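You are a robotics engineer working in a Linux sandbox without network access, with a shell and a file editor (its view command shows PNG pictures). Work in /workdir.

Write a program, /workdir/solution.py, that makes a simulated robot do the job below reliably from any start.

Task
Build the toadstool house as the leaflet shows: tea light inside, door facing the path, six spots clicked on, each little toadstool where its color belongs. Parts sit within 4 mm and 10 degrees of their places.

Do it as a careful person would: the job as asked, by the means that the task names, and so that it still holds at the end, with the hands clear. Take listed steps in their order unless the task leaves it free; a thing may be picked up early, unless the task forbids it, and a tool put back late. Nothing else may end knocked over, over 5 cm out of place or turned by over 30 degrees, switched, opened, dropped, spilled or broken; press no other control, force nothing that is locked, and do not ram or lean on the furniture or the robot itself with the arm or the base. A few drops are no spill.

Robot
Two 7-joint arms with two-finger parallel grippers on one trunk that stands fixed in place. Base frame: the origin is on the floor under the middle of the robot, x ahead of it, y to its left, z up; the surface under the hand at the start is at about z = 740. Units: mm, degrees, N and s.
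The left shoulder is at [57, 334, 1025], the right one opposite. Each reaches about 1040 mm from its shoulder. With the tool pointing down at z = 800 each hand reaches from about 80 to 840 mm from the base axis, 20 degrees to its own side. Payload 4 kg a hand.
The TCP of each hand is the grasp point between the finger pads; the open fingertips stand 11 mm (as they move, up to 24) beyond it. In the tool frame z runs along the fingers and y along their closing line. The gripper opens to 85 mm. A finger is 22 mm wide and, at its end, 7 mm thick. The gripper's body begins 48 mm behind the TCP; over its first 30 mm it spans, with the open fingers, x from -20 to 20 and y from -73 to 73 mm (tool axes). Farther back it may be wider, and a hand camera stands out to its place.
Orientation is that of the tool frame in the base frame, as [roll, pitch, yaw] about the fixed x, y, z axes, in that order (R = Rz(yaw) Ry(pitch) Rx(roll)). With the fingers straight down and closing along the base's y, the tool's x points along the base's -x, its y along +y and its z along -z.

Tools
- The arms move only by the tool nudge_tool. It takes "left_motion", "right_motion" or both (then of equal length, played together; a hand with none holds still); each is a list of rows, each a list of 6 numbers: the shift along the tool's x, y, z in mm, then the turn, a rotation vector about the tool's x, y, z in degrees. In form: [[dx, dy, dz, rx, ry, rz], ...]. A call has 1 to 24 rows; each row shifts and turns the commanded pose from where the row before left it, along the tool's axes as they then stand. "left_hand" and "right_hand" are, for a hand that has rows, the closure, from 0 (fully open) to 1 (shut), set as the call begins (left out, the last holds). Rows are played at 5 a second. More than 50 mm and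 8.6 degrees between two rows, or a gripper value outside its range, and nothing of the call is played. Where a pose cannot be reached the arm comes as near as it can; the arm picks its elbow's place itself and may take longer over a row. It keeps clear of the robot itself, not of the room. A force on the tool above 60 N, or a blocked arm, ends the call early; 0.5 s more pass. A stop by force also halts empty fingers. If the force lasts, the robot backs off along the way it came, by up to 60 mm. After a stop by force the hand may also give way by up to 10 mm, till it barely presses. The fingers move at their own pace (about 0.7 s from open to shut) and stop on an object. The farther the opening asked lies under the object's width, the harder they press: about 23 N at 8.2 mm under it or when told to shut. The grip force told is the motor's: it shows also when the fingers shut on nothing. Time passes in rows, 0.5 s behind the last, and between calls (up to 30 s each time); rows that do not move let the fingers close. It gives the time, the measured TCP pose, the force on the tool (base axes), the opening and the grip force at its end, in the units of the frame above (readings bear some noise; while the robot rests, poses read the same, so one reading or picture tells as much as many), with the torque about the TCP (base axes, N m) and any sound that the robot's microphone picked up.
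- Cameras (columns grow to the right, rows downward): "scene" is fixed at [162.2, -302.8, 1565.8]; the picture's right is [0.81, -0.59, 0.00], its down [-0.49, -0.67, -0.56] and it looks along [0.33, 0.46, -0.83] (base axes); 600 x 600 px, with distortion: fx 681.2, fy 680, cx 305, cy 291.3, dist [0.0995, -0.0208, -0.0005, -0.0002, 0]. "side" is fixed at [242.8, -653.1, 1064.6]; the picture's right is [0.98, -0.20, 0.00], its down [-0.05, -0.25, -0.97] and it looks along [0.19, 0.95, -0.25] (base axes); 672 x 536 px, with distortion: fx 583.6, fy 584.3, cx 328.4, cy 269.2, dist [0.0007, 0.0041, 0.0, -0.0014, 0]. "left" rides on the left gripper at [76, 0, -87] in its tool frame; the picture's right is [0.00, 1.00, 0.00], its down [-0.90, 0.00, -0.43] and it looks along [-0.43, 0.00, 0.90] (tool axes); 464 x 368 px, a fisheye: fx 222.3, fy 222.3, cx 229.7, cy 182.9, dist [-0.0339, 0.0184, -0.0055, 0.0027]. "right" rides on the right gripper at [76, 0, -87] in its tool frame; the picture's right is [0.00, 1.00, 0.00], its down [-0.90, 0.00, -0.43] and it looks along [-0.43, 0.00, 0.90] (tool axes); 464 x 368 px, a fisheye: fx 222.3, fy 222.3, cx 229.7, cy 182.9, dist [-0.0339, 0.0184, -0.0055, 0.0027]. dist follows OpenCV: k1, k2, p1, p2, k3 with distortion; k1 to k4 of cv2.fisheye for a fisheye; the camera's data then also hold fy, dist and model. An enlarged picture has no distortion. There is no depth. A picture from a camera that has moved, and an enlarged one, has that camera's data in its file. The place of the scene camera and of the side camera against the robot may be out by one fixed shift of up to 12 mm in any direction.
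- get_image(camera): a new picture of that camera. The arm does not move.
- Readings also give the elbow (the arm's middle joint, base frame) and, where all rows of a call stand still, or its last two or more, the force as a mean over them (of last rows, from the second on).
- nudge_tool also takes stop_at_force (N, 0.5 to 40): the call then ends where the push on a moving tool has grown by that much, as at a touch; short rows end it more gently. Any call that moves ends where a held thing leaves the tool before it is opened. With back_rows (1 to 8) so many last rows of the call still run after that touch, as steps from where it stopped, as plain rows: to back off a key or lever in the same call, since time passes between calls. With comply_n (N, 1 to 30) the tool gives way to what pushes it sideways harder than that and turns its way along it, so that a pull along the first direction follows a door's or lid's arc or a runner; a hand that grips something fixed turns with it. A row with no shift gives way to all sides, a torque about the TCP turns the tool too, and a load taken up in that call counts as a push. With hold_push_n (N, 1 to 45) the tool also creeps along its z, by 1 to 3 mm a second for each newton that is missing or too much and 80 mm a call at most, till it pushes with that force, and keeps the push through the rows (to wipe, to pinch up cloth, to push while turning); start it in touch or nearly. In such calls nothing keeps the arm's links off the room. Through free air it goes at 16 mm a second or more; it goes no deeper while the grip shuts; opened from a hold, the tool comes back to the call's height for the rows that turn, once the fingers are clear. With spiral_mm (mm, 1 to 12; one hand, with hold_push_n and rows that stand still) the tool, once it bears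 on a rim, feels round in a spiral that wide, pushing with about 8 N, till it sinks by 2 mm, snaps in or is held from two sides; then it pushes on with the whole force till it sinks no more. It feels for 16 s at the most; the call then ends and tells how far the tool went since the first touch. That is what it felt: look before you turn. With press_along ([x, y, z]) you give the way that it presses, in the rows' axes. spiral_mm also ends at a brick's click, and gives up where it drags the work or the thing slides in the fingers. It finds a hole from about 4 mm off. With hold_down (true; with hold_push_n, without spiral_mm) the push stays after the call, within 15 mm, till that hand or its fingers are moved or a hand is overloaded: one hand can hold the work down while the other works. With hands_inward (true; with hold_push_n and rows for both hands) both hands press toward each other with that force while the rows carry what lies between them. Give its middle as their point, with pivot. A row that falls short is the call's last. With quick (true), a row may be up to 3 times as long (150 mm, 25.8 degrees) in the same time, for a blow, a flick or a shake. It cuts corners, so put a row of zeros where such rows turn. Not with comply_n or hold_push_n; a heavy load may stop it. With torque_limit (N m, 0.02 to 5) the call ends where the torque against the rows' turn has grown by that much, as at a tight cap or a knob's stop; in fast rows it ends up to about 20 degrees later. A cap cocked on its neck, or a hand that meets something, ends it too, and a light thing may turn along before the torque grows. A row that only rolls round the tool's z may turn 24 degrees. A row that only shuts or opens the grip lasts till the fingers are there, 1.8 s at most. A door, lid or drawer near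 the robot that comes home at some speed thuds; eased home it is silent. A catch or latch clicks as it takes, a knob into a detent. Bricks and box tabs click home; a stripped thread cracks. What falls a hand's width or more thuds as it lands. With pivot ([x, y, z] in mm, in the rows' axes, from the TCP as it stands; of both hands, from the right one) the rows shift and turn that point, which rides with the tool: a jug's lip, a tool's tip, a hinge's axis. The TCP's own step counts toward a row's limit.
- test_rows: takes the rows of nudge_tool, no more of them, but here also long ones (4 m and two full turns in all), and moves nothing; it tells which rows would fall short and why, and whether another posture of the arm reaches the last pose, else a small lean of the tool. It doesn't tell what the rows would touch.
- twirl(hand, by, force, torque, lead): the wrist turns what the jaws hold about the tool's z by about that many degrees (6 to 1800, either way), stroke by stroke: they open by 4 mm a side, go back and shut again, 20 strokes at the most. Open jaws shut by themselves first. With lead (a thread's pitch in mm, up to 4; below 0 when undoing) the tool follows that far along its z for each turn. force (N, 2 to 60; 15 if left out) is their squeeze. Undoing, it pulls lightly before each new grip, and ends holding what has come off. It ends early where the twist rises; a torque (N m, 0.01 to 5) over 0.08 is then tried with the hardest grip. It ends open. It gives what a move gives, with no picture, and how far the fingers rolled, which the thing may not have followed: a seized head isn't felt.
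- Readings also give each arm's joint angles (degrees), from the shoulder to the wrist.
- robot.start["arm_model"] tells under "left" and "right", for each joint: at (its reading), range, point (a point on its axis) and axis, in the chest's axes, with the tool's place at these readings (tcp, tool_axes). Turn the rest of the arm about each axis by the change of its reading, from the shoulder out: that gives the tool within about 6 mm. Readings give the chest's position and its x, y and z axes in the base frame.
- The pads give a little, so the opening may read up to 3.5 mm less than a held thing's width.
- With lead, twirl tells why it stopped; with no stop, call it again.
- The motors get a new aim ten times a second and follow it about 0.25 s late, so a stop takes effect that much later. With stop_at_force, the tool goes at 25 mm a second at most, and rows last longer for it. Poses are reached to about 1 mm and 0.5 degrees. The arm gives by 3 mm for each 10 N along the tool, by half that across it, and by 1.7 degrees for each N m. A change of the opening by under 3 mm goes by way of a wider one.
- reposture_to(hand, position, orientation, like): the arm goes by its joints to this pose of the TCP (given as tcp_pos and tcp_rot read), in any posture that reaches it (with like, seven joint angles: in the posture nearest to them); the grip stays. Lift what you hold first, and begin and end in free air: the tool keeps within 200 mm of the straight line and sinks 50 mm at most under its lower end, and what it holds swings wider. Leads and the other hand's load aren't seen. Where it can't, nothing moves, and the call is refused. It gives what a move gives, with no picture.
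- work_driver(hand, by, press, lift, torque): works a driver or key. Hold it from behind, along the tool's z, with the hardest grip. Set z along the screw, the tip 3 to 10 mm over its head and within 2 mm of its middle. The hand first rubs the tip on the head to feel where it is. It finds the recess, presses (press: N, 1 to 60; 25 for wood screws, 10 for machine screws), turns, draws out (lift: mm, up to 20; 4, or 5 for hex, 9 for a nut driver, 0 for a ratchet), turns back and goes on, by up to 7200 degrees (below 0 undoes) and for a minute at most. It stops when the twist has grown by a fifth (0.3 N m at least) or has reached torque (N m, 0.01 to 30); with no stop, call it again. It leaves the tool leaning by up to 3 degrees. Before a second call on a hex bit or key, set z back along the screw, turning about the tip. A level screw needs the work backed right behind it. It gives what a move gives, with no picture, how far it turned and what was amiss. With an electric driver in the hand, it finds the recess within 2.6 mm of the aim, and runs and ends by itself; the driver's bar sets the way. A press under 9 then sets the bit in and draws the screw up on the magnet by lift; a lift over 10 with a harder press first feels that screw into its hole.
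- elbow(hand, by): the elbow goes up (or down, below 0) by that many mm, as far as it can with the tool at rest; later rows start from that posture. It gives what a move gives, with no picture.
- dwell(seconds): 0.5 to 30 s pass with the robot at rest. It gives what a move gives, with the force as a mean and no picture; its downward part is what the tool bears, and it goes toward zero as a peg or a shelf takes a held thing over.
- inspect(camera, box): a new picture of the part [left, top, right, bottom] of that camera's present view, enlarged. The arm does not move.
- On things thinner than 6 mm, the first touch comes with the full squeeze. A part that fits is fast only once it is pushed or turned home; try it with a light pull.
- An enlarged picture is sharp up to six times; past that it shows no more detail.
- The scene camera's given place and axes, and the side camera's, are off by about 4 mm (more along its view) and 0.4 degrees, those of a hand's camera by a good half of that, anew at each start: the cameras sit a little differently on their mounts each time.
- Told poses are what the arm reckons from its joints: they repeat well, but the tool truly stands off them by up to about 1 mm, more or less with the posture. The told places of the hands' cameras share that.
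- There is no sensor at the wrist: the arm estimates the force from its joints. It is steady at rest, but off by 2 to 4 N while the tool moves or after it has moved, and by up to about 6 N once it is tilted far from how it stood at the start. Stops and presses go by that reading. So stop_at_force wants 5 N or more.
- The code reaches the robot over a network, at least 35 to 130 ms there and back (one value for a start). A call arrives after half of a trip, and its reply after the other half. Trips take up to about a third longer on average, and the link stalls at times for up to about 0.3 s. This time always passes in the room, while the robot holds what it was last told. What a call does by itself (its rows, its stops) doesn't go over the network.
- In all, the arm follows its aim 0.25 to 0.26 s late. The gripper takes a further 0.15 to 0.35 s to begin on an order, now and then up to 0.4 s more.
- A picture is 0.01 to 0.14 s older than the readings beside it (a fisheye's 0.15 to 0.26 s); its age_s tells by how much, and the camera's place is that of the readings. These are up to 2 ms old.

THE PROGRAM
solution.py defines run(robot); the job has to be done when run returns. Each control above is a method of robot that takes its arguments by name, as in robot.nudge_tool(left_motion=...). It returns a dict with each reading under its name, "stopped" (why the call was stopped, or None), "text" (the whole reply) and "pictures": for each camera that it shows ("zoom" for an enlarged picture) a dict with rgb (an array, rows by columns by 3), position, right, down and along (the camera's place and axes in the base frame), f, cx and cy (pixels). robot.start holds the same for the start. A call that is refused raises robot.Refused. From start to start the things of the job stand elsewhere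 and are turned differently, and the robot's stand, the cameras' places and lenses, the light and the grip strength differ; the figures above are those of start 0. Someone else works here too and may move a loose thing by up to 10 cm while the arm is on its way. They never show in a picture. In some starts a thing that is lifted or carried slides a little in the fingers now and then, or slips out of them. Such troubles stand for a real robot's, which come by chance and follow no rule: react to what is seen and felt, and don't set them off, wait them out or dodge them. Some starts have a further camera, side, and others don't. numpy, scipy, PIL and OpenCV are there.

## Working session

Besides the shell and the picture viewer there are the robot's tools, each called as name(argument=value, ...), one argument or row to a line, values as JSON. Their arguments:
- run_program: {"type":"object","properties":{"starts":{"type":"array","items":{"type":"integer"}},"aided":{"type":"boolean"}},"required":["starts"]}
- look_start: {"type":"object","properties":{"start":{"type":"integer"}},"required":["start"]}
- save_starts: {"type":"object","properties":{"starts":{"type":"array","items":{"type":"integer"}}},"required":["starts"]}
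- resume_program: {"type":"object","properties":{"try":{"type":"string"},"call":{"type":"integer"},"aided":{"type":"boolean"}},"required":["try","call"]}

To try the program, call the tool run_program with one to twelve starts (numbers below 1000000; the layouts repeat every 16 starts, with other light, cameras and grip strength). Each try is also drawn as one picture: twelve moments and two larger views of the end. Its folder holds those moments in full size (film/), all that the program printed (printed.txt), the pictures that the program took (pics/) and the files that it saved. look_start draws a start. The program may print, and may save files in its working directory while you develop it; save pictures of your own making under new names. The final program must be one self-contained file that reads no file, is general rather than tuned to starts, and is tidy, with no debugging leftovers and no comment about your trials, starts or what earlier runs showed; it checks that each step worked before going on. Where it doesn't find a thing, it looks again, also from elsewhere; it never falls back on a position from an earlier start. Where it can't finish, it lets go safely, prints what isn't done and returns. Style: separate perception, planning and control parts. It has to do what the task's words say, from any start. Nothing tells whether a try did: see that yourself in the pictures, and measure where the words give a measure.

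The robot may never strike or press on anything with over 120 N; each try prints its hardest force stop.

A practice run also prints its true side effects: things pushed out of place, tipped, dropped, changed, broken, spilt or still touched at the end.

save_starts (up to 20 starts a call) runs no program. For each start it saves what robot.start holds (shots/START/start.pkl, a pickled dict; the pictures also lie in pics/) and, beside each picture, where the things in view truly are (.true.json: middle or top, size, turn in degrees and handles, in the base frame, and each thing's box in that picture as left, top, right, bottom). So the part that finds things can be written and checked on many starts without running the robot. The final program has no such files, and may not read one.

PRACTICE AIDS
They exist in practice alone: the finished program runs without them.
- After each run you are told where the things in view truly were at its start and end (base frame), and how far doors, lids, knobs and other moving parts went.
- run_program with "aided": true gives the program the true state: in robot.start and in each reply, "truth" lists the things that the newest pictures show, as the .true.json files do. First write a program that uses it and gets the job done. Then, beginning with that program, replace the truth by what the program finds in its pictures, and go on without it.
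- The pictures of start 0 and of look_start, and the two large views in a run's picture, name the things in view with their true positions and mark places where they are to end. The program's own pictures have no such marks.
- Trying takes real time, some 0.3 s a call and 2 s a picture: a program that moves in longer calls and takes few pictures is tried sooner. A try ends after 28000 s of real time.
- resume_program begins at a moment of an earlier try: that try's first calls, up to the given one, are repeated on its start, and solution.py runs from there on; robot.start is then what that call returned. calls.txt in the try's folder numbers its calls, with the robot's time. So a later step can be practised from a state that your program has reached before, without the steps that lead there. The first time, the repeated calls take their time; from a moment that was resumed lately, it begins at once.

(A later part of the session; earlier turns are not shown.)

run_program(
  starts=[8,9,11,13,14,1,2,3],
)

```text
start 8: the program ran to its end; ended at 810 s after 475 calls; force stops 0; side effects: none; picture: runs/013_start8/film.png
truly, at the start (base frame, mm): garden base middle [480.0, 86.0, 751.0], turned -89.0 degrees; battery tea light middle [639.0, 206.0, 758.0], turned 94.0 degrees; house wall middle [317.0, 20.0, 771.0], turned -167.0 degrees; door panel middle [465.0, -71.0, 776.0], turned -90.0 degrees; window panel middle [623.0, 36.0, 757.0], turned -96.0 degrees; window panel middle [329.0, -82.0, 757.0], turned 121.0 degrees; toadstool roof middle [528.0, 361.0, 768.0], turned 76.0 degrees; chimney middle [680.0, -178.0, 761.0], turned 38.0 degrees; little toadstool middle [756.0, -163.0, 763.0], turned -74.0 degrees; little toadstool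 middle [412.0, -274.0, 760.0], turned 0.0 degrees; little toadstool middle [377.0, -140.0, 758.0], turned -113.0 degrees; picket fence middle [535.0, -96.0, 772.0], turned -90.0 degrees; picket fence middle [535.0, -184.0, 772.0], turned -90.0 degrees; roof spot middle [338.0, -191.0, 746.0], turned 87.0 degrees; roof spot middle [292.0, -226.0, 746.0], turned -93.0 degrees; roof spot middle [337.0, -275.0, 746.0], turned 76.0 degrees
truly, at the end (base frame, mm): garden base middle [480.0, 86.0, 751.0], turned -89.0 degrees; battery tea light middle [511.0, 86.0, 770.0], turned 94.0 degrees; house wall middle [511.0, 87.0, 783.0], turned -89.0 degrees; door panel middle [480.0, 86.0, 787.0], turned -89.0 degrees; window panel middle [496.0, 60.0, 797.0], turned -29.0 degrees; window panel middle [495.0, 112.0, 797.0], turned -149.0 degrees; toadstool roof middle [512.0, 87.0, 836.0], turned 31.0 degrees; chimney middle [512.0, 88.0, 870.0], turned 40.0 degrees; little toadstool middle [509.0, 178.0, 775.0], turned 18.0 degrees; little toadstool middle [524.0, -4.0, 772.0], turned -14.0 degrees; little toadstool middle [468.0, -1.0, 770.0], turned -67.0 degrees; picket fence middle [411.0, 36.0, 774.0], turned -89.0 degrees; picket fence middle [410.0, 136.0, 774.0], turned -89.0 degrees; roof spot middle [480.0, 68.0, 851.0], turned 164.0 degrees; roof spot middle [512.0, 50.0, 851.0], turned -107.0 degrees; roof spot middle [544.0, 69.0, 851.0], turned 122.0 degrees
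Setback: the roof slipped out of the fingers.
The house is built.
time 1931 calls 475

start 9: the program ran to its end; ended at 934 s after 540 calls; force stops 0; side effects: none; picture: runs/013_start9/film.png
truly, at the start (base frame, mm): garden base middle [683.0, 213.0, 751.0], turned -97.0 degrees; battery tea light middle [430.0, 470.0, 758.0], turned -168.0 degrees; house wall middle [469.0, 363.0, 771.0], turned 173.0 degrees; door panel middle [565.0, 29.0, 776.0], turned -90.0 degrees; window panel middle [451.0, -143.0, 757.0], turned -44.0 degrees; window panel middle [622.0, 77.0, 746.0], turned 179.0 degrees; toadstool roof middle [634.0, 446.0, 768.0], turned 50.0 degrees; chimney middle [466.0, 57.0, 761.0], turned -155.0 degrees; little toadstool middle [818.0, -106.0, 763.0], turned -45.0 degrees; little toadstool middle [423.0, 187.0, 760.0], turned 122.0 degrees; little toadstool middle [758.0, -5.0, 758.0], turned 84.0 degrees; picket fence middle [635.0, 4.0, 772.0], turned -90.0 degrees; picket fence middle [635.0, -84.0, 772.0], turned -90.0 degrees; roof spot middle [479.0, -60.0, 746.0], turned 161.0 degrees; roof spot middle [595.0, -169.0, 746.0], turned 146.0 degrees; roof spot middle [411.0, 16.0, 746.0], turned 0.0 degrees
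truly, at the end (base frame, mm): garden base middle [684.0, 213.0, 751.0], turned -97.0 degrees; battery tea light middle [714.0, 209.0, 770.0], turned 124.0 degrees; house wall middle [713.0, 209.0, 783.0], turned -95.0 degrees; door panel middle [683.0, 211.0, 787.0], turned -95.0 degrees; window panel middle [696.0, 183.0, 797.0], turned -35.0 degrees; window panel middle [700.0, 237.0, 797.0], turned -155.0 degrees; toadstool roof middle [713.0, 209.0, 836.0], turned 27.0 degrees; chimney middle [714.0, 209.0, 870.0], turned -142.0 degrees; little toadstool middle [725.0, 300.0, 775.0], turned -113.0 degrees; little toadstool middle [714.0, 116.0, 772.0], turned 115.0 degrees; little toadstool middle [659.0, 126.0, 770.0], turned 165.0 degrees; picket fence middle [621.0, 271.0, 774.0], turned -97.0 degrees; picket fence middle [608.0, 172.0, 774.0], turned 83.0 degrees; roof spot middle [746.0, 226.0, 851.0], turned 87.0 degrees; roof spot middle [715.0, 246.0, 851.0], turned 130.0 degrees; roof spot middle [712.0, 172.0, 851.0], turned -63.0 degrees
Setback: the roof slipped out of the fingers.
Setback: the fingers did not get hold of the spot.
The house is built.
time 2157 calls 540

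start 11: the program ran to its end; ended at 797 s after 465 calls; force stops 0; side effects: none; picture: runs/013_start11/film.png
truly, at the start (base frame, mm): garden base middle [596.0, 183.0, 751.0], turned -89.0 degrees; battery tea light middle [497.0, 386.0, 758.0], turned 48.0 degrees; house wall middle [399.0, 346.0, 771.0], turned 167.0 degrees; door panel middle [565.0, 29.0, 776.0], turned -90.0 degrees; window panel middle [379.0, 140.0, 757.0], turned -121.0 degrees; window panel middle [468.0, -92.0, 757.0], turned 78.0 degrees; toadstool roof middle [667.0, 438.0, 768.0], turned 54.0 degrees; chimney middle [716.0, 17.0, 771.0], turned -4.0 degrees; little toadstool middle [447.0, -12.0, 763.0], turned -108.0 degrees; little toadstool middle [599.0, -39.0, 770.0], turned 100.0 degrees; little toadstool middle [408.0, 46.0, 758.0], turned 98.0 degrees; picket fence middle [635.0, 4.0, 772.0], turned -90.0 degrees; picket fence middle [635.0, -84.0, 772.0], turned -90.0 degrees; roof spot middle [437.0, 259.0, 746.0], turned -62.0 degrees; roof spot middle [487.0, -147.0, 746.0], turned -105.0 degrees; roof spot middle [676.0, -160.0, 746.0], turned 85.0 degrees
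truly, at the end (base frame, mm): garden base middle [596.0, 183.0, 751.0], turned -89.0 degrees; battery tea light middle [626.0, 184.0, 770.0], turned 34.0 degrees; house wall middle [627.0, 184.0, 783.0], turned -89.0 degrees; door panel middle [596.0, 183.0, 787.0], turned -89.0 degrees; window panel middle [613.0, 157.0, 797.0], turned -29.0 degrees; window panel middle [611.0, 210.0, 797.0], turned -149.0 degrees; toadstool roof middle [628.0, 184.0, 836.0], turned 31.0 degrees; chimney middle [628.0, 184.0, 870.0], turned 13.0 degrees; little toadstool middle [624.0, 276.0, 775.0], turned 29.0 degrees; little toadstool middle [640.0, 92.0, 772.0], turned 51.0 degrees; little toadstool middle [584.0, 95.0, 770.0], turned 39.0 degrees; picket fence middle [528.0, 132.0, 774.0], turned 91.0 degrees; picket fence middle [526.0, 232.0, 774.0], turned -89.0 degrees; roof spot middle [595.0, 202.0, 851.0], turned -61.0 degrees; roof spot middle [629.0, 147.0, 851.0], turned -134.0 degrees; roof spot middle [660.0, 203.0, 851.0], turned 157.0 degrees
The house is built.
time 1886 calls 465

start 13: the program ran to its end; ended at 1408 s after 732 calls; force stops 0; side effects: none; picture: runs/013_start13/film.png
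truly, at the start (base frame, mm): garden base middle [573.0, 166.0, 751.0], turned -84.0 degrees; battery tea light middle [511.0, 452.0, 758.0], turned -158.0 degrees; house wall middle [411.0, 239.0, 771.0], turned 86.0 degrees; door panel middle [561.0, -3.0, 776.0], turned -90.0 degrees; window panel middle [399.0, 170.0, 757.0], turned 1.0 degrees; window panel middle [708.0, 162.0, 757.0], turned -94.0 degrees; toadstool roof middle [664.0, 423.0, 768.0], turned 45.0 degrees; chimney middle [437.0, -159.0, 761.0], turned 16.0 degrees; little toadstool middle [423.0, -93.0, 763.0], turned -148.0 degrees; little toadstool middle [429.0, 18.0, 760.0], turned 93.0 degrees; little toadstool middle [825.0, -125.0, 758.0], turned -100.0 degrees; picket fence middle [631.0, -27.0, 772.0], turned -90.0 degrees; picket fence middle [632.0, -115.0, 772.0], turned -90.0 degrees; roof spot middle [481.0, 4.0, 746.0], turned -126.0 degrees; roof spot middle [389.0, -45.0, 746.0], turned 1.0 degrees; roof spot middle [468.0, -218.0, 746.0], turned 117.0 degrees
truly, at the end (base frame, mm): garden base middle [573.0, 166.0, 751.0], turned -84.0 degrees; battery tea light middle [604.0, 169.0, 770.0], turned 103.0 degrees; house wall middle [604.0, 169.0, 783.0], turned -84.0 degrees; door panel middle [574.0, 165.0, 787.0], turned -84.0 degrees; window panel middle [592.0, 141.0, 797.0], turned -24.0 degrees; window panel middle [586.0, 192.0, 797.0], turned -144.0 degrees; toadstool roof middle [604.0, 168.0, 836.0], turned 37.0 degrees; chimney middle [604.0, 169.0, 870.0], turned 75.0 degrees; little toadstool middle [594.0, 260.0, 775.0], turned -6.0 degrees; little toadstool middle [625.0, 78.0, 772.0], turned 68.0 degrees; little toadstool middle [569.0, 76.0, 770.0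], turned -64.0 degrees; picket fence middle [499.0, 208.0, 774.0], turned -84.0 degrees; picket fence middle [509.0, 108.0, 774.0], turned 96.0 degrees; roof spot middle [570.0, 183.0, 851.0], turned -116.0 degrees; roof spot middle [575.0, 146.0, 851.0], turned 80.0 degrees; roof spot middle [638.0, 154.0, 851.0], turned -176.0 degrees
Setback: the tea light is not where it was.
Setback: the spot slipped out of the fingers.
Setback: the spot is not where it was.
Setback: the chimney slipped out of the fingers.
The house is built.
time 2634 calls 732

start 14: the program ran to its end; ended at 767 s after 462 calls; force stops 0; side effects: none; picture: runs/013_start14/film.png
truly, at the start (base frame, mm): garden base middle [572.0, 297.0, 751.0], turned -4.0 degrees; battery tea light middle [349.0, 522.0, 758.0], turned -100.0 degrees; house wall middle [365.0, 306.0, 771.0], turned -89.0 degrees; door panel middle [497.0, 53.0, 776.0], turned -87.0 degrees; window panel middle [389.0, 8.0, 757.0], turned -174.0 degrees; window panel middle [487.0, 131.0, 757.0], turned -85.0 degrees; toadstool roof middle [518.0, 503.0, 768.0], turned 27.0 degrees; chimney middle [447.0, 122.0, 761.0], turned 64.0 degrees; little toadstool middle [779.0, 65.0, 763.0], turned 176.0 degrees; little toadstool middle [342.0, 181.0, 760.0], turned 98.0 degrees; little toadstool middle [418.0, -57.0, 758.0], turned 0.0 degrees; picket fence middle [569.0, 32.0, 772.0], turned -87.0 degrees; picket fence middle [574.0, -56.0, 772.0], turned -87.0 degrees; roof spot middle [413.0, 380.0, 746.0], turned -57.0 degrees; roof spot middle [371.0, 48.0, 746.0], turned -118.0 degrees; roof spot middle [547.0, -132.0, 746.0], turned 165.0 degrees
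truly, at the end (base frame, mm): garden base middle [572.0, 297.0, 751.0], turned -4.0 degrees; battery tea light middle [574.0, 328.0, 770.0], turned -120.0 degrees; house wall middle [575.0, 327.0, 783.0], turned -3.0 degrees; door panel middle [573.0, 296.0, 787.0], turned -3.0 degrees; window panel middle [601.0, 310.0, 797.0], turned 57.0 degrees; window panel middle [548.0, 313.0, 797.0], turned -63.0 degrees; toadstool roof middle [575.0, 327.0, 836.0], turned -3.0 degrees; chimney middle [576.0, 327.0, 870.0], turned 91.0 degrees; little toadstool middle [482.0, 332.0, 775.0], turned 113.0 degrees; little toadstool middle [667.0, 333.0, 772.0], turned 110.0 degrees; little toadstool middle [660.0, 278.0, 770.0], turned -4.0 degrees; picket fence middle [518.0, 231.0, 774.0], turned 176.0 degrees; picket fence middle [618.0, 225.0, 774.0], turned 176.0 degrees; roof spot middle [555.0, 296.0, 851.0], turned 14.0 degrees; roof spot middle [538.0, 329.0, 851.0], turned -120.0 degrees; roof spot middle [592.0, 294.0, 851.0], turned -155.0 degrees
Setback: no roof is in sight.
The house is built.
time 1801 calls 462

start 1: the program ran to its end; ended at 855 s after 488 calls; force stops 0; side effects: none; picture: runs/013_start1/film.png
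truly, at the start (base frame, mm): garden base middle [544.0, 206.0, 751.0], turned -10.0 degrees; battery tea light middle [528.0, 492.0, 758.0], turned -178.0 degrees; house wall middle [501.0, 404.0, 771.0], turned 160.0 degrees; door panel middle [563.0, 27.0, 776.0], turned -90.0 degrees; window panel middle [433.0, -121.0, 757.0], turned 57.0 degrees; window panel middle [529.0, -36.0, 767.0], turned 77.0 degrees; toadstool roof middle [657.0, 473.0, 768.0], turned 27.0 degrees; chimney middle [435.0, 37.0, 761.0], turned -48.0 degrees; little toadstool middle [815.0, -92.0, 763.0], turned -119.0 degrees; little toadstool middle [675.0, -58.0, 770.0], turned -143.0 degrees; little toadstool middle [734.0, 79.0, 758.0], turned 180.0 degrees; picket fence middle [634.0, 2.0, 772.0], turned -90.0 degrees; picket fence middle [634.0, -86.0, 772.0], turned -90.0 degrees; roof spot middle [579.0, -156.0, 746.0], turned 3.0 degrees; roof spot middle [466.0, -23.0, 746.0], turned 128.0 degrees; roof spot middle [483.0, -164.0, 746.0], turned 88.0 degrees
truly, at the end (base frame, mm): garden base middle [545.0, 206.0, 751.0], turned -10.0 degrees; battery tea light middle [551.0, 235.0, 770.0], turned 113.0 degrees; house wall middle [551.0, 235.0, 783.0], turned -11.0 degrees; door panel middle [544.0, 205.0, 787.0], turned -11.0 degrees; window panel middle [574.0, 215.0, 797.0], turned 49.0 degrees; window panel middle [522.0, 225.0, 797.0], turned -71.0 degrees; toadstool roof middle [551.0, 235.0, 836.0], turned -11.0 degrees; chimney middle [552.0, 235.0, 870.0], turned -30.0 degrees; little toadstool middle [459.0, 252.0, 775.0], turned -143.0 degrees; little toadstool middle [643.0, 231.0, 772.0], turned -108.0 degrees; little toadstool middle [629.0, 177.0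, 770.0], turned 169.0 degrees; picket fence middle [582.0, 128.0, 774.0], turned 170.0 degrees; picket fence middle [484.0, 146.0, 774.0], turned 170.0 degrees; roof spot middle [576.0, 263.0, 851.0], turned 98.0 degrees; roof spot middle [515.0, 242.0, 851.0], turned 133.0 degrees; roof spot middle [588.0, 228.0, 851.0], turned 166.0 degrees
Setback: the spot slipped out of the fingers.
The house is built.
time 1993 calls 488

start 2: the program ran to its end; ended at 1018 s after 574 calls; force stops 0; side effects: none; picture: runs/013_start2/film.png
truly, at the start (base frame, mm): garden base middle [558.0, 106.0, 751.0], turned 89.0 degrees; battery tea light middle [442.0, 406.0, 758.0], turned 44.0 degrees; house wall middle [429.0, 311.0, 771.0], turned -4.0 degrees; door panel middle [435.0, -61.0, 776.0], turned -91.0 degrees; window panel middle [465.0, -252.0, 757.0], turned 102.0 degrees; window panel middle [664.0, -115.0, 757.0], turned 22.0 degrees; toadstool roof middle [611.0, 346.0, 768.0], turned -52.0 degrees; chimney middle [385.0, 114.0, 761.0], turned -46.0 degrees; little toadstool middle [344.0, -167.0, 763.0], turned 96.0 degrees; little toadstool middle [299.0, -53.0, 760.0], turned -12.0 degrees; little toadstool middle [291.0, -179.0, 758.0], turned -42.0 degrees; picket fence middle [505.0, -88.0, 772.0], turned -91.0 degrees; picket fence middle [503.0, -176.0, 772.0], turned -91.0 degrees; roof spot middle [354.0, -243.0, 746.0], turned -2.0 degrees; roof spot middle [356.0, 171.0, 746.0], turned 124.0 degrees; roof spot middle [429.0, -272.0, 746.0], turned -63.0 degrees
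truly, at the end (base frame, mm): garden base middle [558.0, 106.0, 751.0], turned 89.0 degrees; battery tea light middle [528.0, 107.0, 770.0], turned 33.0 degrees; house wall middle [528.0, 107.0, 783.0], turned 89.0 degrees; door panel middle [559.0, 106.0, 787.0], turned 89.0 degrees; window panel middle [544.0, 133.0, 797.0], turned 149.0 degrees; window panel middle [544.0, 81.0, 797.0], turned 29.0 degrees; toadstool roof middle [529.0, 108.0, 836.0], turned -91.0 degrees; chimney middle [530.0, 107.0, 870.0], turned -46.0 degrees; little toadstool middle [526.0, 14.0, 775.0], turned 64.0 degrees; little toadstool middle [518.0, 200.0, 772.0], turned 31.0 degrees; little toadstool middle [574.0, 195.0, 770.0], turned 32.0 degrees; picket fence middle [627.0, 54.0, 774.0], turned -91.0 degrees; picket fence middle [629.0, 155.0, 774.0], turned -91.0 degrees; roof spot middle [561.0, 126.0, 851.0], turned 87.0 degrees; roof spot middle [561.0, 89.0, 851.0], turned 140.0 degrees; roof spot middle [530.0, 145.0, 851.0], turned -64.0 degrees
Setback: the fingers did not get hold of the tea light.
Setback: the door slipped out of the fingers.
The house is built.
time 2213 calls 574

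start 3: the program ran to its end; ended at 871 s after 518 calls; force stops 0; side effects: none; picture: runs/013_start3/film.png
truly, at the start (base frame, mm): garden base middle [571.0, 247.0, 751.0], turned -86.0 degrees; battery tea light middle [338.0, 464.0, 758.0], turned 42.0 degrees; house wall middle [385.0, 380.0, 771.0], turned -3.0 degrees; door panel middle [515.0, 79.0, 776.0], turned -90.0 degrees; window panel middle [719.0, 170.0, 757.0], turned -29.0 degrees; window panel middle [430.0, 155.0, 757.0], turned -155.0 degrees; toadstool roof middle [601.0, 486.0, 768.0], turned -43.0 degrees; chimney middle [338.0, 119.0, 761.0], turned -147.0 degrees; little toadstool middle [722.0, 45.0, 763.0], turned -58.0 degrees; little toadstool middle [373.0, 58.0, 760.0], turned -98.0 degrees; little toadstool middle [737.0, -94.0, 758.0], turned -50.0 degrees; picket fence middle [585.0, 54.0, 772.0], turned -90.0 degrees; picket fence middle [585.0, -34.0, 772.0], turned -90.0 degrees; roof spot middle [390.0, -71.0, 746.0], turned 101.0 degrees; roof spot middle [323.0, -13.0, 746.0], turned 38.0 degrees; roof spot middle [438.0, 11.0, 746.0], turned 121.0 degrees
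truly, at the end (base frame, mm): garden base middle [571.0, 246.0, 751.0], turned -86.0 degrees; battery tea light middle [600.0, 249.0, 770.0], turned -28.0 degrees; house wall middle [601.0, 249.0, 783.0], turned -86.0 degrees; door panel middle [571.0, 247.0, 787.0], turned -87.0 degrees; window panel middle [584.0, 274.0, 797.0], turned -146.0 degrees; window panel middle [587.0, 222.0, 797.0], turned -26.0 degrees; toadstool roof middle [601.0, 248.0, 836.0], turned -26.0 degrees; chimney middle [601.0, 248.0, 870.0], turned -128.0 degrees; little toadstool middle [595.0, 340.0, 775.0], turned -84.0 degrees; little toadstool middle [620.0, 157.0, 772.0], turned -123.0 degrees; little toadstool middle [563.0, 158.0, 770.0], turned -1.0 degrees; picket fence middle [497.0, 291.0, 774.0], turned -86.0 degrees; picket fence middle [505.0, 192.0, 774.0], turned -86.0 degrees; roof spot middle [634.0, 232.0, 851.0], turned 135.0 degrees; roof spot middle [604.0, 211.0, 851.0], turned 12.0 degrees; roof spot middle [570.0, 227.0, 851.0], turned -174.0 degrees
The house is built.
time 1990 calls 518
```

```bash
cd /workdir
cp -r src src_bak_013; python3 exp/sum.py 013_ | awk '/^==/{print;next} /!|\[|P-|down|test|<|r[0-9]|E#|ADOPT/{print}'
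```

```text
== 013_start1
 cal 0.32 cal 0.19 E#1:door,.81,l0
c102 1 wall: q.90 L8 t0/0 [#12 anchor 0.56 d-0.0,-0.1,0.0 r-0,-0] P+-0.5
c298 11 spot: q.97 L58 t20/20 <thud> !c307 the spot slipped out of the fingers
c383 13 purpl: q.97 L25 t10/10 [#82 anchor 0.87 d-1.6,0.5,0.1 r0,-0] P+-0.1
c421 15 orang: q.85 R45 t30/30 [#94 anchor 0.67 d-0.3,1.0,0.1 r0,-0] [#97 anchor 0.60 d-0.1,0.1,-0.0 r-0,-0] P+0.0
c445 16 fence: q.85 R26 t20/20 [#101 load 0.87 d0.1,0.0,3.1 r-0,-1] P+0.5
== 013_start11
 cal 0.18 cal 0.24 E#1:wall,.21,l138 E#2:wall,.08,l153 E#3:wall,.07,l150 E#4:wall,.81,l0 E#5:door,.76,l0
c214 5 roof: q.84 L1 t0/0 [#37 anchor 0.65 d0.2,0.4,-0.2 r0,-0] P+-0.8
c367 13 purpl: q.95 L7 t0/0 [#85 anchor 0.81 d-1.7,-0.1,0.1 r0,-0] P+-0.1
c425 16 fence: q.81 L21 t20/20 [#104 load 0.89 d1.2,0.1,2.4 r0,-2] P+-0.2 [#107 seated 0.67 d0.0,0.5,0.2 r-0,0]
== 013_start13
 cal 0.18 cal 0.18 E#1:wall,.00,l0 E#2:wall,.17,l103 E#3:wall,.88,l0
c99 0 tea: E#4:tea,.25,l49 q.81X#5 !c111 the tea light is not where it was
c168 1 wall: q.86 L11 t0/0 [#14 load 0.84 d0.5,0.2,2.6 r0,1] P+0.1
c341 10 spot: q.98 R49 t20/20 !c351 the spot slipped out of the fingers
c388 10 spot: q.97 R53 t20/20 [#68 anchor 0.91 d1.6,-0.5,-0.1 r-0,0] P+0.6
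c409 11 spot: E#73:spot,.53,l90 q.74X#74 !c421 the spot is not where it was
c458 11 spot: E#75:spot,.64,l56 q.64r1 q.64r1 R47 t19/15 downT [#78 load 0.70 d1.3,0.2,1.6 r14,13] E#80:spot,.76,l90 q.76r1 R6 t0/0 downT [#82 load 0.70 d-0.3,0.2,-0.4 r-6,-4] E#84:spot,.79,l81 q.79r1 (test) q.83r1 R100 t21/60 downT q.97 L13 t0/0 [#89 anchor 0.73 d1.6,-0.4,0.3 r0,-0] P+-0.0
c565 12 chimn: q.97 L5 t0/0 !c574 the chimney slipped out of the fingers
c612 12 chimn: q.94r1 L66 t38/45 [#96 anchor 0.83 d1.8,-0.1,-0.0 r0,-0] P+-0.1
c632 13 purpl: q.85 R44 t30/30 [#102 anchor 0.60 d-1.6,-0.7,0.4 r0,0] [#105 anchor 0.62 d0.0,-0.0,0.5 r0,0] P+-0.6
== 013_start14
c169 5 roof: !c169 no roof is in sight
c207 5 roof: q.86 L1 t0/0 [#32 anchor 0.67 d-0.6,-1.4,-0.2 r0,-0] P+0.2
c363 13 purpl: q.95 L7 t0/0 [#80 anchor 0.71 d-2.0,-0.4,0.1 r0,0] P+-0.1
c403 15 orang: q.85 L38 t20/20 [#92 anchor 0.64 d0.5,2.7,-0.1 r-0,-0] [#94 load 0.66 d0.8,0.3,-0.1 r-1,-0] [#95 anchor 0.49 d0.2,0.4,-0.1 r0,-0] P+-0.6
c442 17 fence: q.82 L23 t0/0 [#105 load 0.64 d-0.0,0.4,-0.1 r-0,0] P+-0.2
== 013_start2
c72 0 tea: q.92 L2 t0/0 !c83 the fingers did not get hold of the tea light
c200 4 door: q.81 L23 t0/0 !c210 the door slipped out of the fingers E#27:door,.83,l108
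c257 4 door: q.85r4 R29 t7/15 downT E#30:door,.83,l90 q.83r4 R119 t31/60 downT [#32 load 0.87 d1.5,0.3,0.5 r0,2] q.87 L21 t0/0 P+-0.8
c535 16 fence: q.82 L19 t0/0 [#106 anchor 0.67 d-0.1,-1.1,0.3 r-0,0] P+-0.8
== 013_start3
 cal 0.18 cal 0.24 E#1:wall,.87,l0
c272 10 spot: q.98 L13 t0/0 [#64 load 0.52 d-2.8,-0.3,0.7 r-44,-33] downF [#65 load 0.53 d-0.1,-0.0,0.1 r-0,-0] q.98 L19 t0/0 P+0.5
c308 11 spot: q.83 q.76 L14 t0/0 [#75 load 0.89 d-3.1,-0.2,0.3 r1,12] P+0.7 [#78 seated 0.20 d0.1,0.9,0.0 r-2,-0] E#79:spot,.70,l153 q.81r2 L62 t33/30 downT E#82:spot,.80,l77 q.80r1 q.88r1 L145 t18/60 downT [#85 load 0.62 d-0.4,-0.2,0.1 r-0,-0] q.97 L14 t0/0 P+0.0
== 013_start8
c93 1 wall: q.88 L3 t0/0 [#9 load 0.84 d-0.1,0.3,9.6 r-0,-0] P+0.0
c169 5 roof: q.83 L1 t0/0 !c177 the roof slipped out of the fingers E#32:roof,.84,l0
c339 11 spot: q.99 R97 t10/10 [#70 anchor 0.90 d-1.3,1.3,-0.2 r-0,-0] P+0.9
c378 13 purpl: q.96 R9 t0/0 [#82 anchor 0.69 d-1.7,-0.9,0.0 r0,-0] P+-0.1
c416 15 orang: q.82 R25 t10/10 [#95 load 0.95 d1.7,-0.5,-2.7 r-10,0] P+1.1
c436 16 fence: q.81 R20 t0/0 [#102 load 0.67 d-0.3,-0.2,-0.0 r0,0] [#103 anchor 0.66 d0.1,0.3,-0.3 r-0,-0] P+0.0
c455 17 fence: q.82 R18 t0/0 [#106 anchor 0.63 d-0.3,0.2,0.2 r-0,-0] [#109 anchor 0.64 d0.0,-0.2,0.0 r-0,-0] P+-0.7
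== 013_start9
 cal 0.30 cal 0.21 E#1:door,.80,l0
c141 3 windo: q.88r1 L60 t45/45 downT q.92 L19 t0/0 P+-0.9
c193 5 roof: q.85 L7 t10/10 !c201 the roof slipped out of the fingers
c239 5 roof: q.85 L7 t10/10 [#37 load 0.64 d0.2,-0.1,-0.1 r-0,-0] [#38 load 0.66 d0.1,-0.1,-0.1 r-0,0] P+0.2 [#40 seated 0.90 d0.1,0.7,0.8 r0,0]
c259 6 spot: q.99 L7 t0/0 [#42 anchor 0.57 d-1.2,-1.8,0.3 r0,0] P+-0.1
c316 9 spot: q.98 L26 t10/10 !c325 the fingers did not get hold of the spot
c441 13 purpl: q.90 L40 t30/30 [#85 anchor 0.72 d1.0,1.1,0.6 r-0,-0] P+0.1
```

View /workdir/runs/013_start13/film.png

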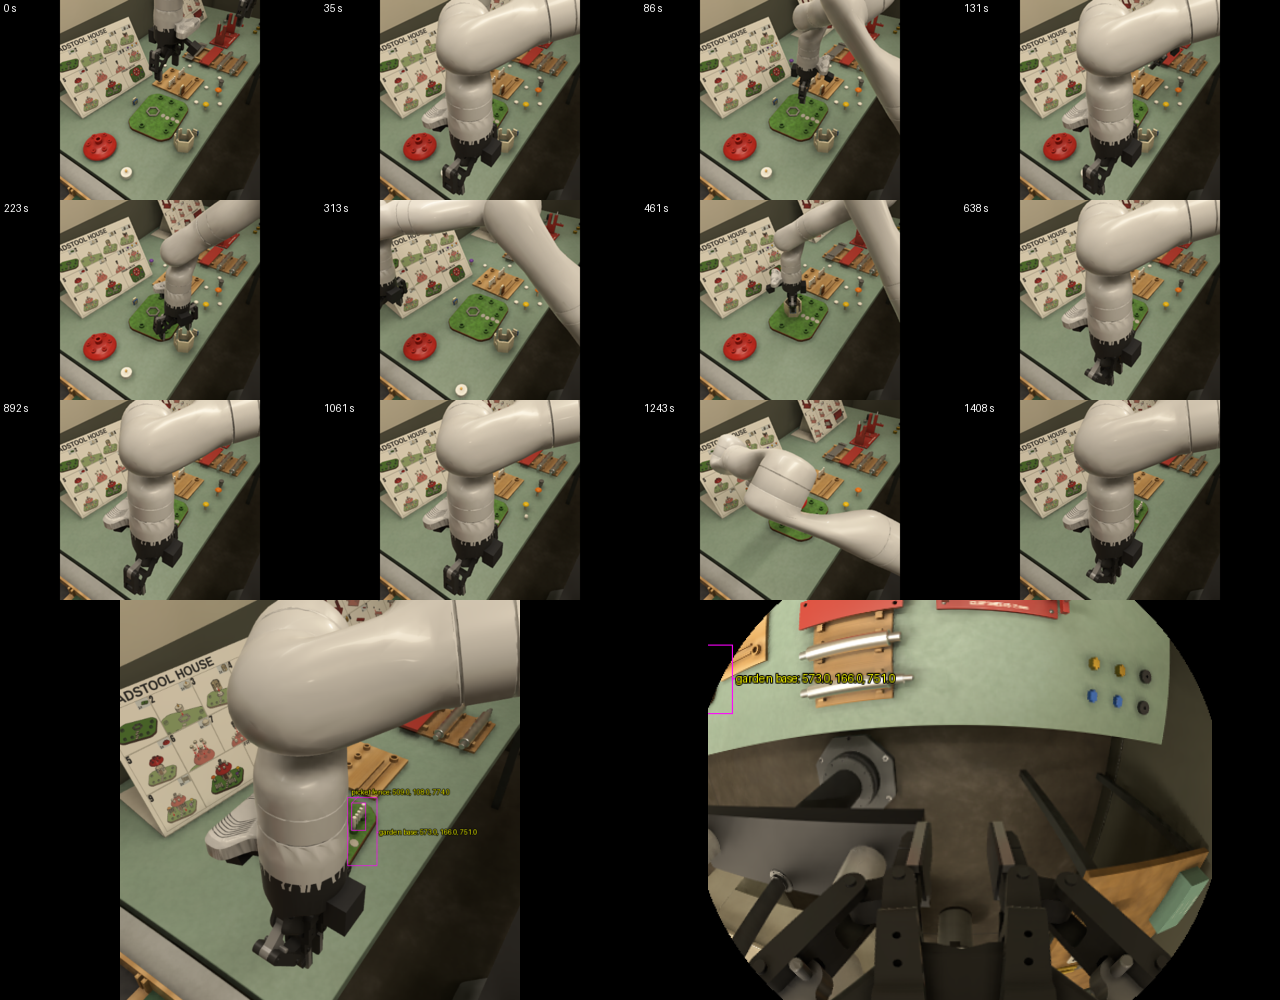

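```bash
cd /workdir && grep -n "STEP 11" -A48 runs/013_start3/log.txt | cut -c1-210 | sed -n 8,42p; grep -n "parts" runs/013_start14/log.txt | cut -c1-900; python3 exp/fits.py 013_start3 64 75 77 78 79 85
```

```text
306-1312 c317    l 3 {'left_hand': 0.59} [601.5 476.8 800.5] w 34.8 F [0.4 4.  2.3] chain [-0.1 -0.3 -1.3] [-0.1 -0.1 -0.1]
307-1315 c318    l 8 {'stop_at_force': 8.0} [601.7 477.2 765.6] w 34.8 F [0.8 3.4 2.8] chain [ 0.2 -0.  -1.3] [-0.2 -0.2 -0.2]
308-1318 c319    l 4 {'left_hand': 1.0} [601.7 477.2 765.6] w 18.9 F [1.  3.5 2.9] chain [ 0.2 -0.  -1.3] [-0.2 -0.2 -0.2]
309-1321 c320    l 8 {'stop_at_force': 15} [601.7 477.6 801.4] w 18.9 F [ 0.2  4.7 -0.8] chain [ 0.2  0.4 -0.5] [-0.1 -0.1 -0.2]
310-1330 c321    l 15 {} [599.1 290.7 898.8] w 18.9 F [0.  3.1 0.4] chain [-0.3 -0.5 -1.2] [ 0.1 -0.  -0. ]
311-1333 c322    fit74 anchor roof sup 0.76 n 235 [ 0.15 -1.27 -0.01] [ 0.05  0.02 -0.13]
312-1340 c323    fit75 load spot sup 0.89 n 217 [-3.07 -0.19  0.28] [ 1.15 11.78  0.15]
313-1353 c324    l 6 {} [599.8 282.3 882.3] w 18.9 F [0.8 3.6 0.1] chain [-0.5 -0.3 -0.9] [-0.1  0.2 -0.1]
314-1354 c325    fit76 load spot sup 0.85 n 215 [ 0.   -0.01  0.02] [-0.01  0.03  0.02]
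315-1357 c326    fit77 anchor roof sup 0.81 n 181 [0.03 0.17 0.23] [-0.   -0.01 -0.02]
316-1359 c327    l 1 {} [599.8 282.3 882.2] w 18.9 F [0.7 3.7 0.1] chain [-0.5 -0.6 -1.2] [-0.2  0.3 -0. ]
317-1364 c328    l 7 {'stop_at_force': 8.0} [599.6 282.6 875.5] w 18.9 F [-0.2  4.2  2.7] stopped: stopped in row 6 (left hand): TOUCH chain [0. 0. 0.] [ 0.  0. -0.]
318-1364 c328       left [-0.17 -0.17  9.37] 0.23
319-1370 c329    l 5 {'stop_at_force': 14} [602.  282.5 871.7] w 18.9 F [ 0.5  4.5 12.8] chain [ 2.2 -0.3  7.4] [ 0.  -0.3  0.1]
320-1370 c329    PRESS True [ 2.23 -0.27  0.67] 
321-1378 c330    l 4 {'left_hand': 0.72} [602.  282.8 871.3] w 23.7 F [0.8 4.2 2. ] chain [2.2 0.  7. ] [-0.2 -0.2  0. ]
322-1379 c331    l 6 {} [600.8 283.4 925. ] w 23.7 F [-0.4  3.3  1.5] chain [0.4 0.6 0.7] [-0.2 -0.2  0. ]
323-1382 c332    fit78 seated spot sup 0.20 n 256 [0.12 0.93 0.03] [-1.6  -0.14 -0.02]
324-1386 c333    l 9 {'left_hand': 0.01} [592.3 262.4 900.9] w 84.4 F [-0.9  2.6  1.5] chain [-0.2  0.1  0.6] [-0.3 -0.1  0. ]
325-1392 c335    l 13 {'left_hand': 0.01} [616.5 269.1 894. ] w 84.4 F [-0.9  3.4 -1.2] chain [ 0.2  0.6 -0.2] [-0.2 -0.1 -0.1]
326-1400 c337    l 17 {'left_hand': 0.01} [617.4 303.3 894.8] w 84.4 F [-1.7  3.6  0.6] chain [ 0.5 -0.2  0.4] [-0.2 -0.  -0.3]
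327-1407 c339    l 13 {'left_hand': 0.01} [594.1 310.6 894.6] w 84.4 F [-1.1  4.3  2.3] chain [0.8 0.  0.1] [-0.2 -0.1 -0.1]
328-1413 c340    fit79 examine spot [599.16 286.56] 15 q 0.70 rest 2 [599.95 274.77 851.43] lean 153 4s
329-1429 c342    l 24 {'left_hand': 0.72} [599.6 288.5 927.1] w 24.1 F [0.3 3.4 1.3] chain [0.7 0.5 0.4] [ 0.1  0.  -0.3]
330-1434 c343    l 5 {'left_hand': 0.72} [600.2 286.  930.5] w 24.1 F [-1.1  4.   1.1] chain [ 0.6  0.6 -0. ] [-0.1  0.1 -0.1]
331-1436 c344    fit80 locate spot True q 0.81 rest 2 [600.   274.8  851.39] [ 0.05  0.03 -0.04] 0.0
332-1438 c345 take spot left cost 62 (w19 g0 tilt 33/30 open 5/6) to [524.24 455.76 749.62]
333-1441 c346    l 3 {'left_hand': 0.72} [599.9 285.1 905.5] w 24.1 F [-0.7  3.   3.6] chain [ 0.3 -0.3 -0. ] [-0.1  0.1 -0.1]
334-1445 c347    l 8 {'stop_at_force': 8.0} [599.4 285.3 870.9] w 24.1 F [0.5 3.3 1.6] chain [ 0.3 -0.2  0.3] [-0.   0.2 -0.1]
335-1449 c348    l 4 {'left_hand': 1.0} [599.4 285.3 870.9] w 18.9 F [0.3 3.6 1.5] chain [ 0.3 -0.2  0.3] [-0.   0.2 -0.1]
336-1454 c349    l 9 {'stop_at_force': 15} [600.3 285.7 906.5] w 18.9 F [0.1 2.7 1.9] chain [0.7 0.2 0.9] [-0.   0.1 -0.1]
337-1454 c349 SETDOWN True
338-1465 c350    l 17 {} [528.5 450.7 783.8] w 18.9 F [-0.5  2.9  1. ] chain [ 0.4 -0.6  0.5] [-0.4 -0.2 -0.5]
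339-1470 c351    fit81 load spot sup 0.75 n 421 [ 0.89 -0.19  1.03] [-0.01 -0.19 -0.09]
340-1473 c352    l 1 {} [528.6 450.7 783.8] w 18.9 F [-0.6  3.   1.1] chain [ 0.7 -0.8  0.5] [-0.2 -0.2 -0.5]
41: 420 c71 parts [('rack', 0.84, 0, 561, -12), ('wall', 0.8, 0, 364, 305), ('tea li', 0.73, 0, 348, 522), ('fence', 0.85, 0, 573, -55), ('fence', 0.78, 0, 568, 32), ('door', 0.77, 0, 496, 52), ('purple', 0.91, 0, 417, -56), ('yellow', 0.73, 0, 341, 181), ('orange', 0.79, 0, 778, 65), ('window', 0.89, 0, 388, 7), ('window', 0.81, 0, 487, 130), ('chimne', 0.87, 0, 446, 122), ('spot', 0.94, 0, 739, 3), ('spot', 0.93, 0, 546, -131), ('spot', 0.93, 0, 714, -137), ('spot', 0.92, 0, 800, -68), ('spot', 0.89, 0, 371, 48), ('spot', 0.89, 0, 413, 379)]
172: 830 c207 parts [('rack', 0.89, 0, 561, -12), ('fence', 0.84, 0, 573, -55), ('fence', 0.85, 0, 568, 32), ('purple', 0.92, 0, 417, -56), ('yellow', 0.72, 0, 342, 181), ('orange', 0.82, 0, 778, 65), ('chimne', 0.89, 0, 446, 122), ('spot', 0.95, 0, 739, 3), ('spot', 0.92, 0, 546, -131), ('spot', 0.94, 0, 714, -137), ('spot', 0.91, 0, 800, -68), ('spot', 0.88, 0, 371, 48), ('spot', 0.88, 0, 413, 380), ('roof', 0.85, 0, 517, 502)]
```

View /tmp/o.png

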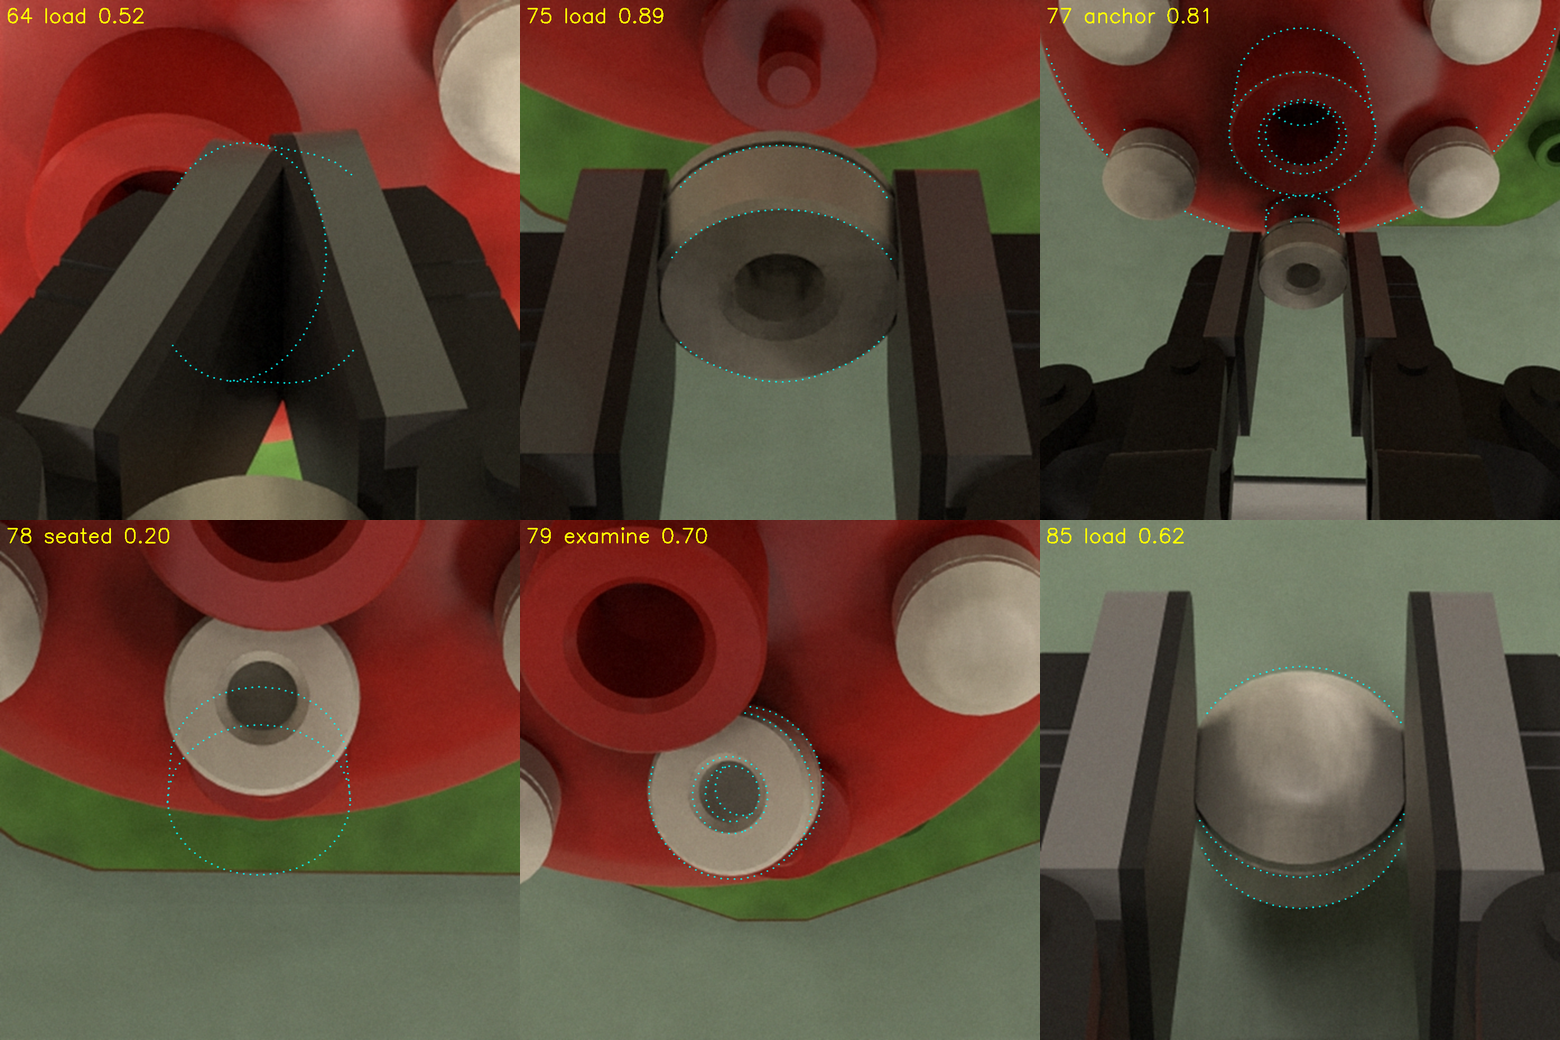

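```bash
cd /workdir && grep -n "STEP 10" -A24 runs/013_start3/log.txt | cut -c1-170 | sed -n 3,25p; grep -n "STEP 11" -A6 runs/013_start3/log.txt | grep fit| cut -c1-170; grep "fit7[3-5]\|fit8[0-5]" runs/013_start13/log.txt | cut -c1-150;  python3 exp/fits.py 013_start3 62 63 65 72 73 82; cp /tmp/o.png /tmp/o1.png; python3 exp/fits.py 013_start13 73 75 78 80 82 84;
```

```text
264-1126 c275    fit62 locate spot True q 0.98 rest 0 [365.83 317.36 745.85] [ 0.17 -0.13 -0.14] 0.8
265-1128 c276 take spot left cost 13 (w19 g0 tilt 0/0 open 16/6) to [632.57 270.08 845.1 ]
266-1130 c277    l 3 {'left_hand': 0.59} [365.8 317.4 800.4] w 34.8 F [0.2 1.8 1.8] chain [-0.  -0.1 -0.1] [ 0. -0.  0.]
267-1133 c278    l 8 {'stop_at_force': 8.0} [365.3 317.5 765.3] w 34.8 F [-0.8  2.8  0.4] chain [-0.5  0.  -0.3] [ 0.  -0.   0.1]
268-1136 c279    l 4 {'left_hand': 1.0} [365.3 317.5 765.3] w 18.9 F [-1.   2.6  0.4] chain [-0.5  0.  -0.3] [ 0.  -0.   0.1]
269-1140 c280    l 8 {'stop_at_force': 15} [366.5 317.9 800.6] w 18.9 F [0.3 2.9 1. ] chain [0.7 0.4 0. ] [ 0.  -0.   0.1]
270-1150 c281    l 19 {} [615.8 251.  901. ] w 17.2 F [-0.8  4.6  1.8] chain [-0.3  0.1 -0.7] [-0.1 -0.1 -0.2]
271-1154 c282    fit63 anchor roof sup 0.87 n 210 [ 0.43  0.92 -0.09] [-0.02  0.01  0.4 ]
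272-1162 c283    fit64 load spot sup 0.52 n 217 [-2.78 -0.31  0.66] [-43.75 -32.93   0.31]
273-1162 c283 SETDOWN False
274-1180 c284    l 19 {} [602.3 479.8 786.7] w 17.2 F [-1.2  3.9  2.1] chain [ 0.7  0.2 -0.4] [ 0.2  0.  -0.1]
275-1187 c285    fit65 load spot sup 0.53 n 219 [-0.05 -0.02  0.11] [-0.02 -0.02 -0.05]
276-1196 c286    l 1 {} [601.9 479.6 786.7] w 17.2 F [-0.9  3.3  2.6] chain [ 0.4  0.2 -0.4] [0.2 0.  0.1]
277-1200 c287    l 8 {'stop_at_force': 6} [601.3 479.4 767.6] w 17.2 F [-0.2  4.6  1.8] chain [-0.2  0.1 -0.8] [0.2 0.2 0.1]
278-1205 c288    l 4 {'left_hand': 0.72} [601.7 479.  767.6] w 23.7 F [-0.1  3.9  1.8] chain [ 0.2 -0.3 -0.8] [-0.  -0.1  0. ]
279-1208 c289    l 6 {} [601.8 479.2 828.1] w 23.7 F [ 1.2  4.9 -0.1] chain [ 0.3 -0.3 -0.3] [-0.  -0.1  0. ]
280-1217 c291    l 14 {'left_hand': 0.59} [321.5 279.8 826.1] w 34.8 F [0.1 3.1 1.5] chain [-0.3  0.6 -0.4] [-0.   0.1 -0.2]
281-1221 c292    fit66 locate spot True q 0.98 rest 0 [322.57 278.91 745.91] [ 0.53 -0.31 -0.09] 0.4
282-1222 c293 take spot left cost 19 (w19 g0 tilt 0/0 open 16/6) to [632.99 270.98 845.1 ]
283-1224 c294    l 3 {'left_hand': 0.59} [322.7 279.3 800.4] w 34.8 F [-0.5  3.6  1.2] chain [ 0.2  0.5 -0.9] [-0.1  0.2 -0. ]
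284-1228 c295    l 8 {'stop_at_force': 8.0} [321.9 279.8 765.6] w 34.8 F [-1.5  3.3  1.9] chain [-0.5  1.1 -0.8] [-0.1  0.2 -0.1]
285-1231 c296    l 4 {'left_hand': 1.0} [322.  279.8 765.7] w 18.9 F [-1.6  3.5  1.9] chain [-0.4  1.1 -0.7] [-0.1  0.1 -0.1]
286-1237 c297    l 8 {'stop_at_force': 15} [322.5 279.4 800.7] w 18.9 F [-1.4  3.9  0.1] chain [ 0.1  0.7 -0.7] [-0.1  0.1 -0.1]
302-1299 c312    fit72 locate spot True q 0.83 rest 0 [602.27 472.27 745.99] [ 3.75 -3.06 -7.87] 87.4
304-1308 c315    fit73 locate spot True q 0.76 rest 0 [602.58 472.47 746.1 ] [0.31 0.21 0.11] 0.3
1811 c421    fit73 examine spot [758.71 -54.56] 20 q 0.53 rest 1 [757.98 -54.8  749.54] lean 90 7s
1811 c421    fit74 locate spot False q 0.74 rest 0 [758.71 -54.56 746.03] [0. 0. 0.] 0.0
2010 c470    fit75 examine spot [759.03 -54.49] 20 q 0.64 rest 1 [760.09 -54.32 752.8 ] lean 56 5s
2116 c498    fit80 examine spot [480. -40.] 20 q 0.76 rest 1 [480.54 -39.77 749.3 ] lean 90 3s
2116 c498    fit81 locate spot True q 0.76 rest 1 [480.54 -39.77 749.3 ] [ 0.57  0.17 -0.32] 15.0
2151 c506    fit82 load spot sup 0.70 n 384 [-0.28  0.21 -0.38] [-5.7  -3.64 -0.55]
2166 c508    fit83 load spot sup 0.72 n 385 [ 0.1   0.03 -0.23] [ 0.    0.03 -0.09]
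2212 c525    fit84 examine spot [400.  60.] 20 q 0.79 rest 1 [401.02  61.82 749.93] lean 81 3s
2213 c525    fit85 locate spot True q 0.79 rest 1 [401.02  61.82 749.93] [ 0.95  1.8  -0.64] 121.6
```

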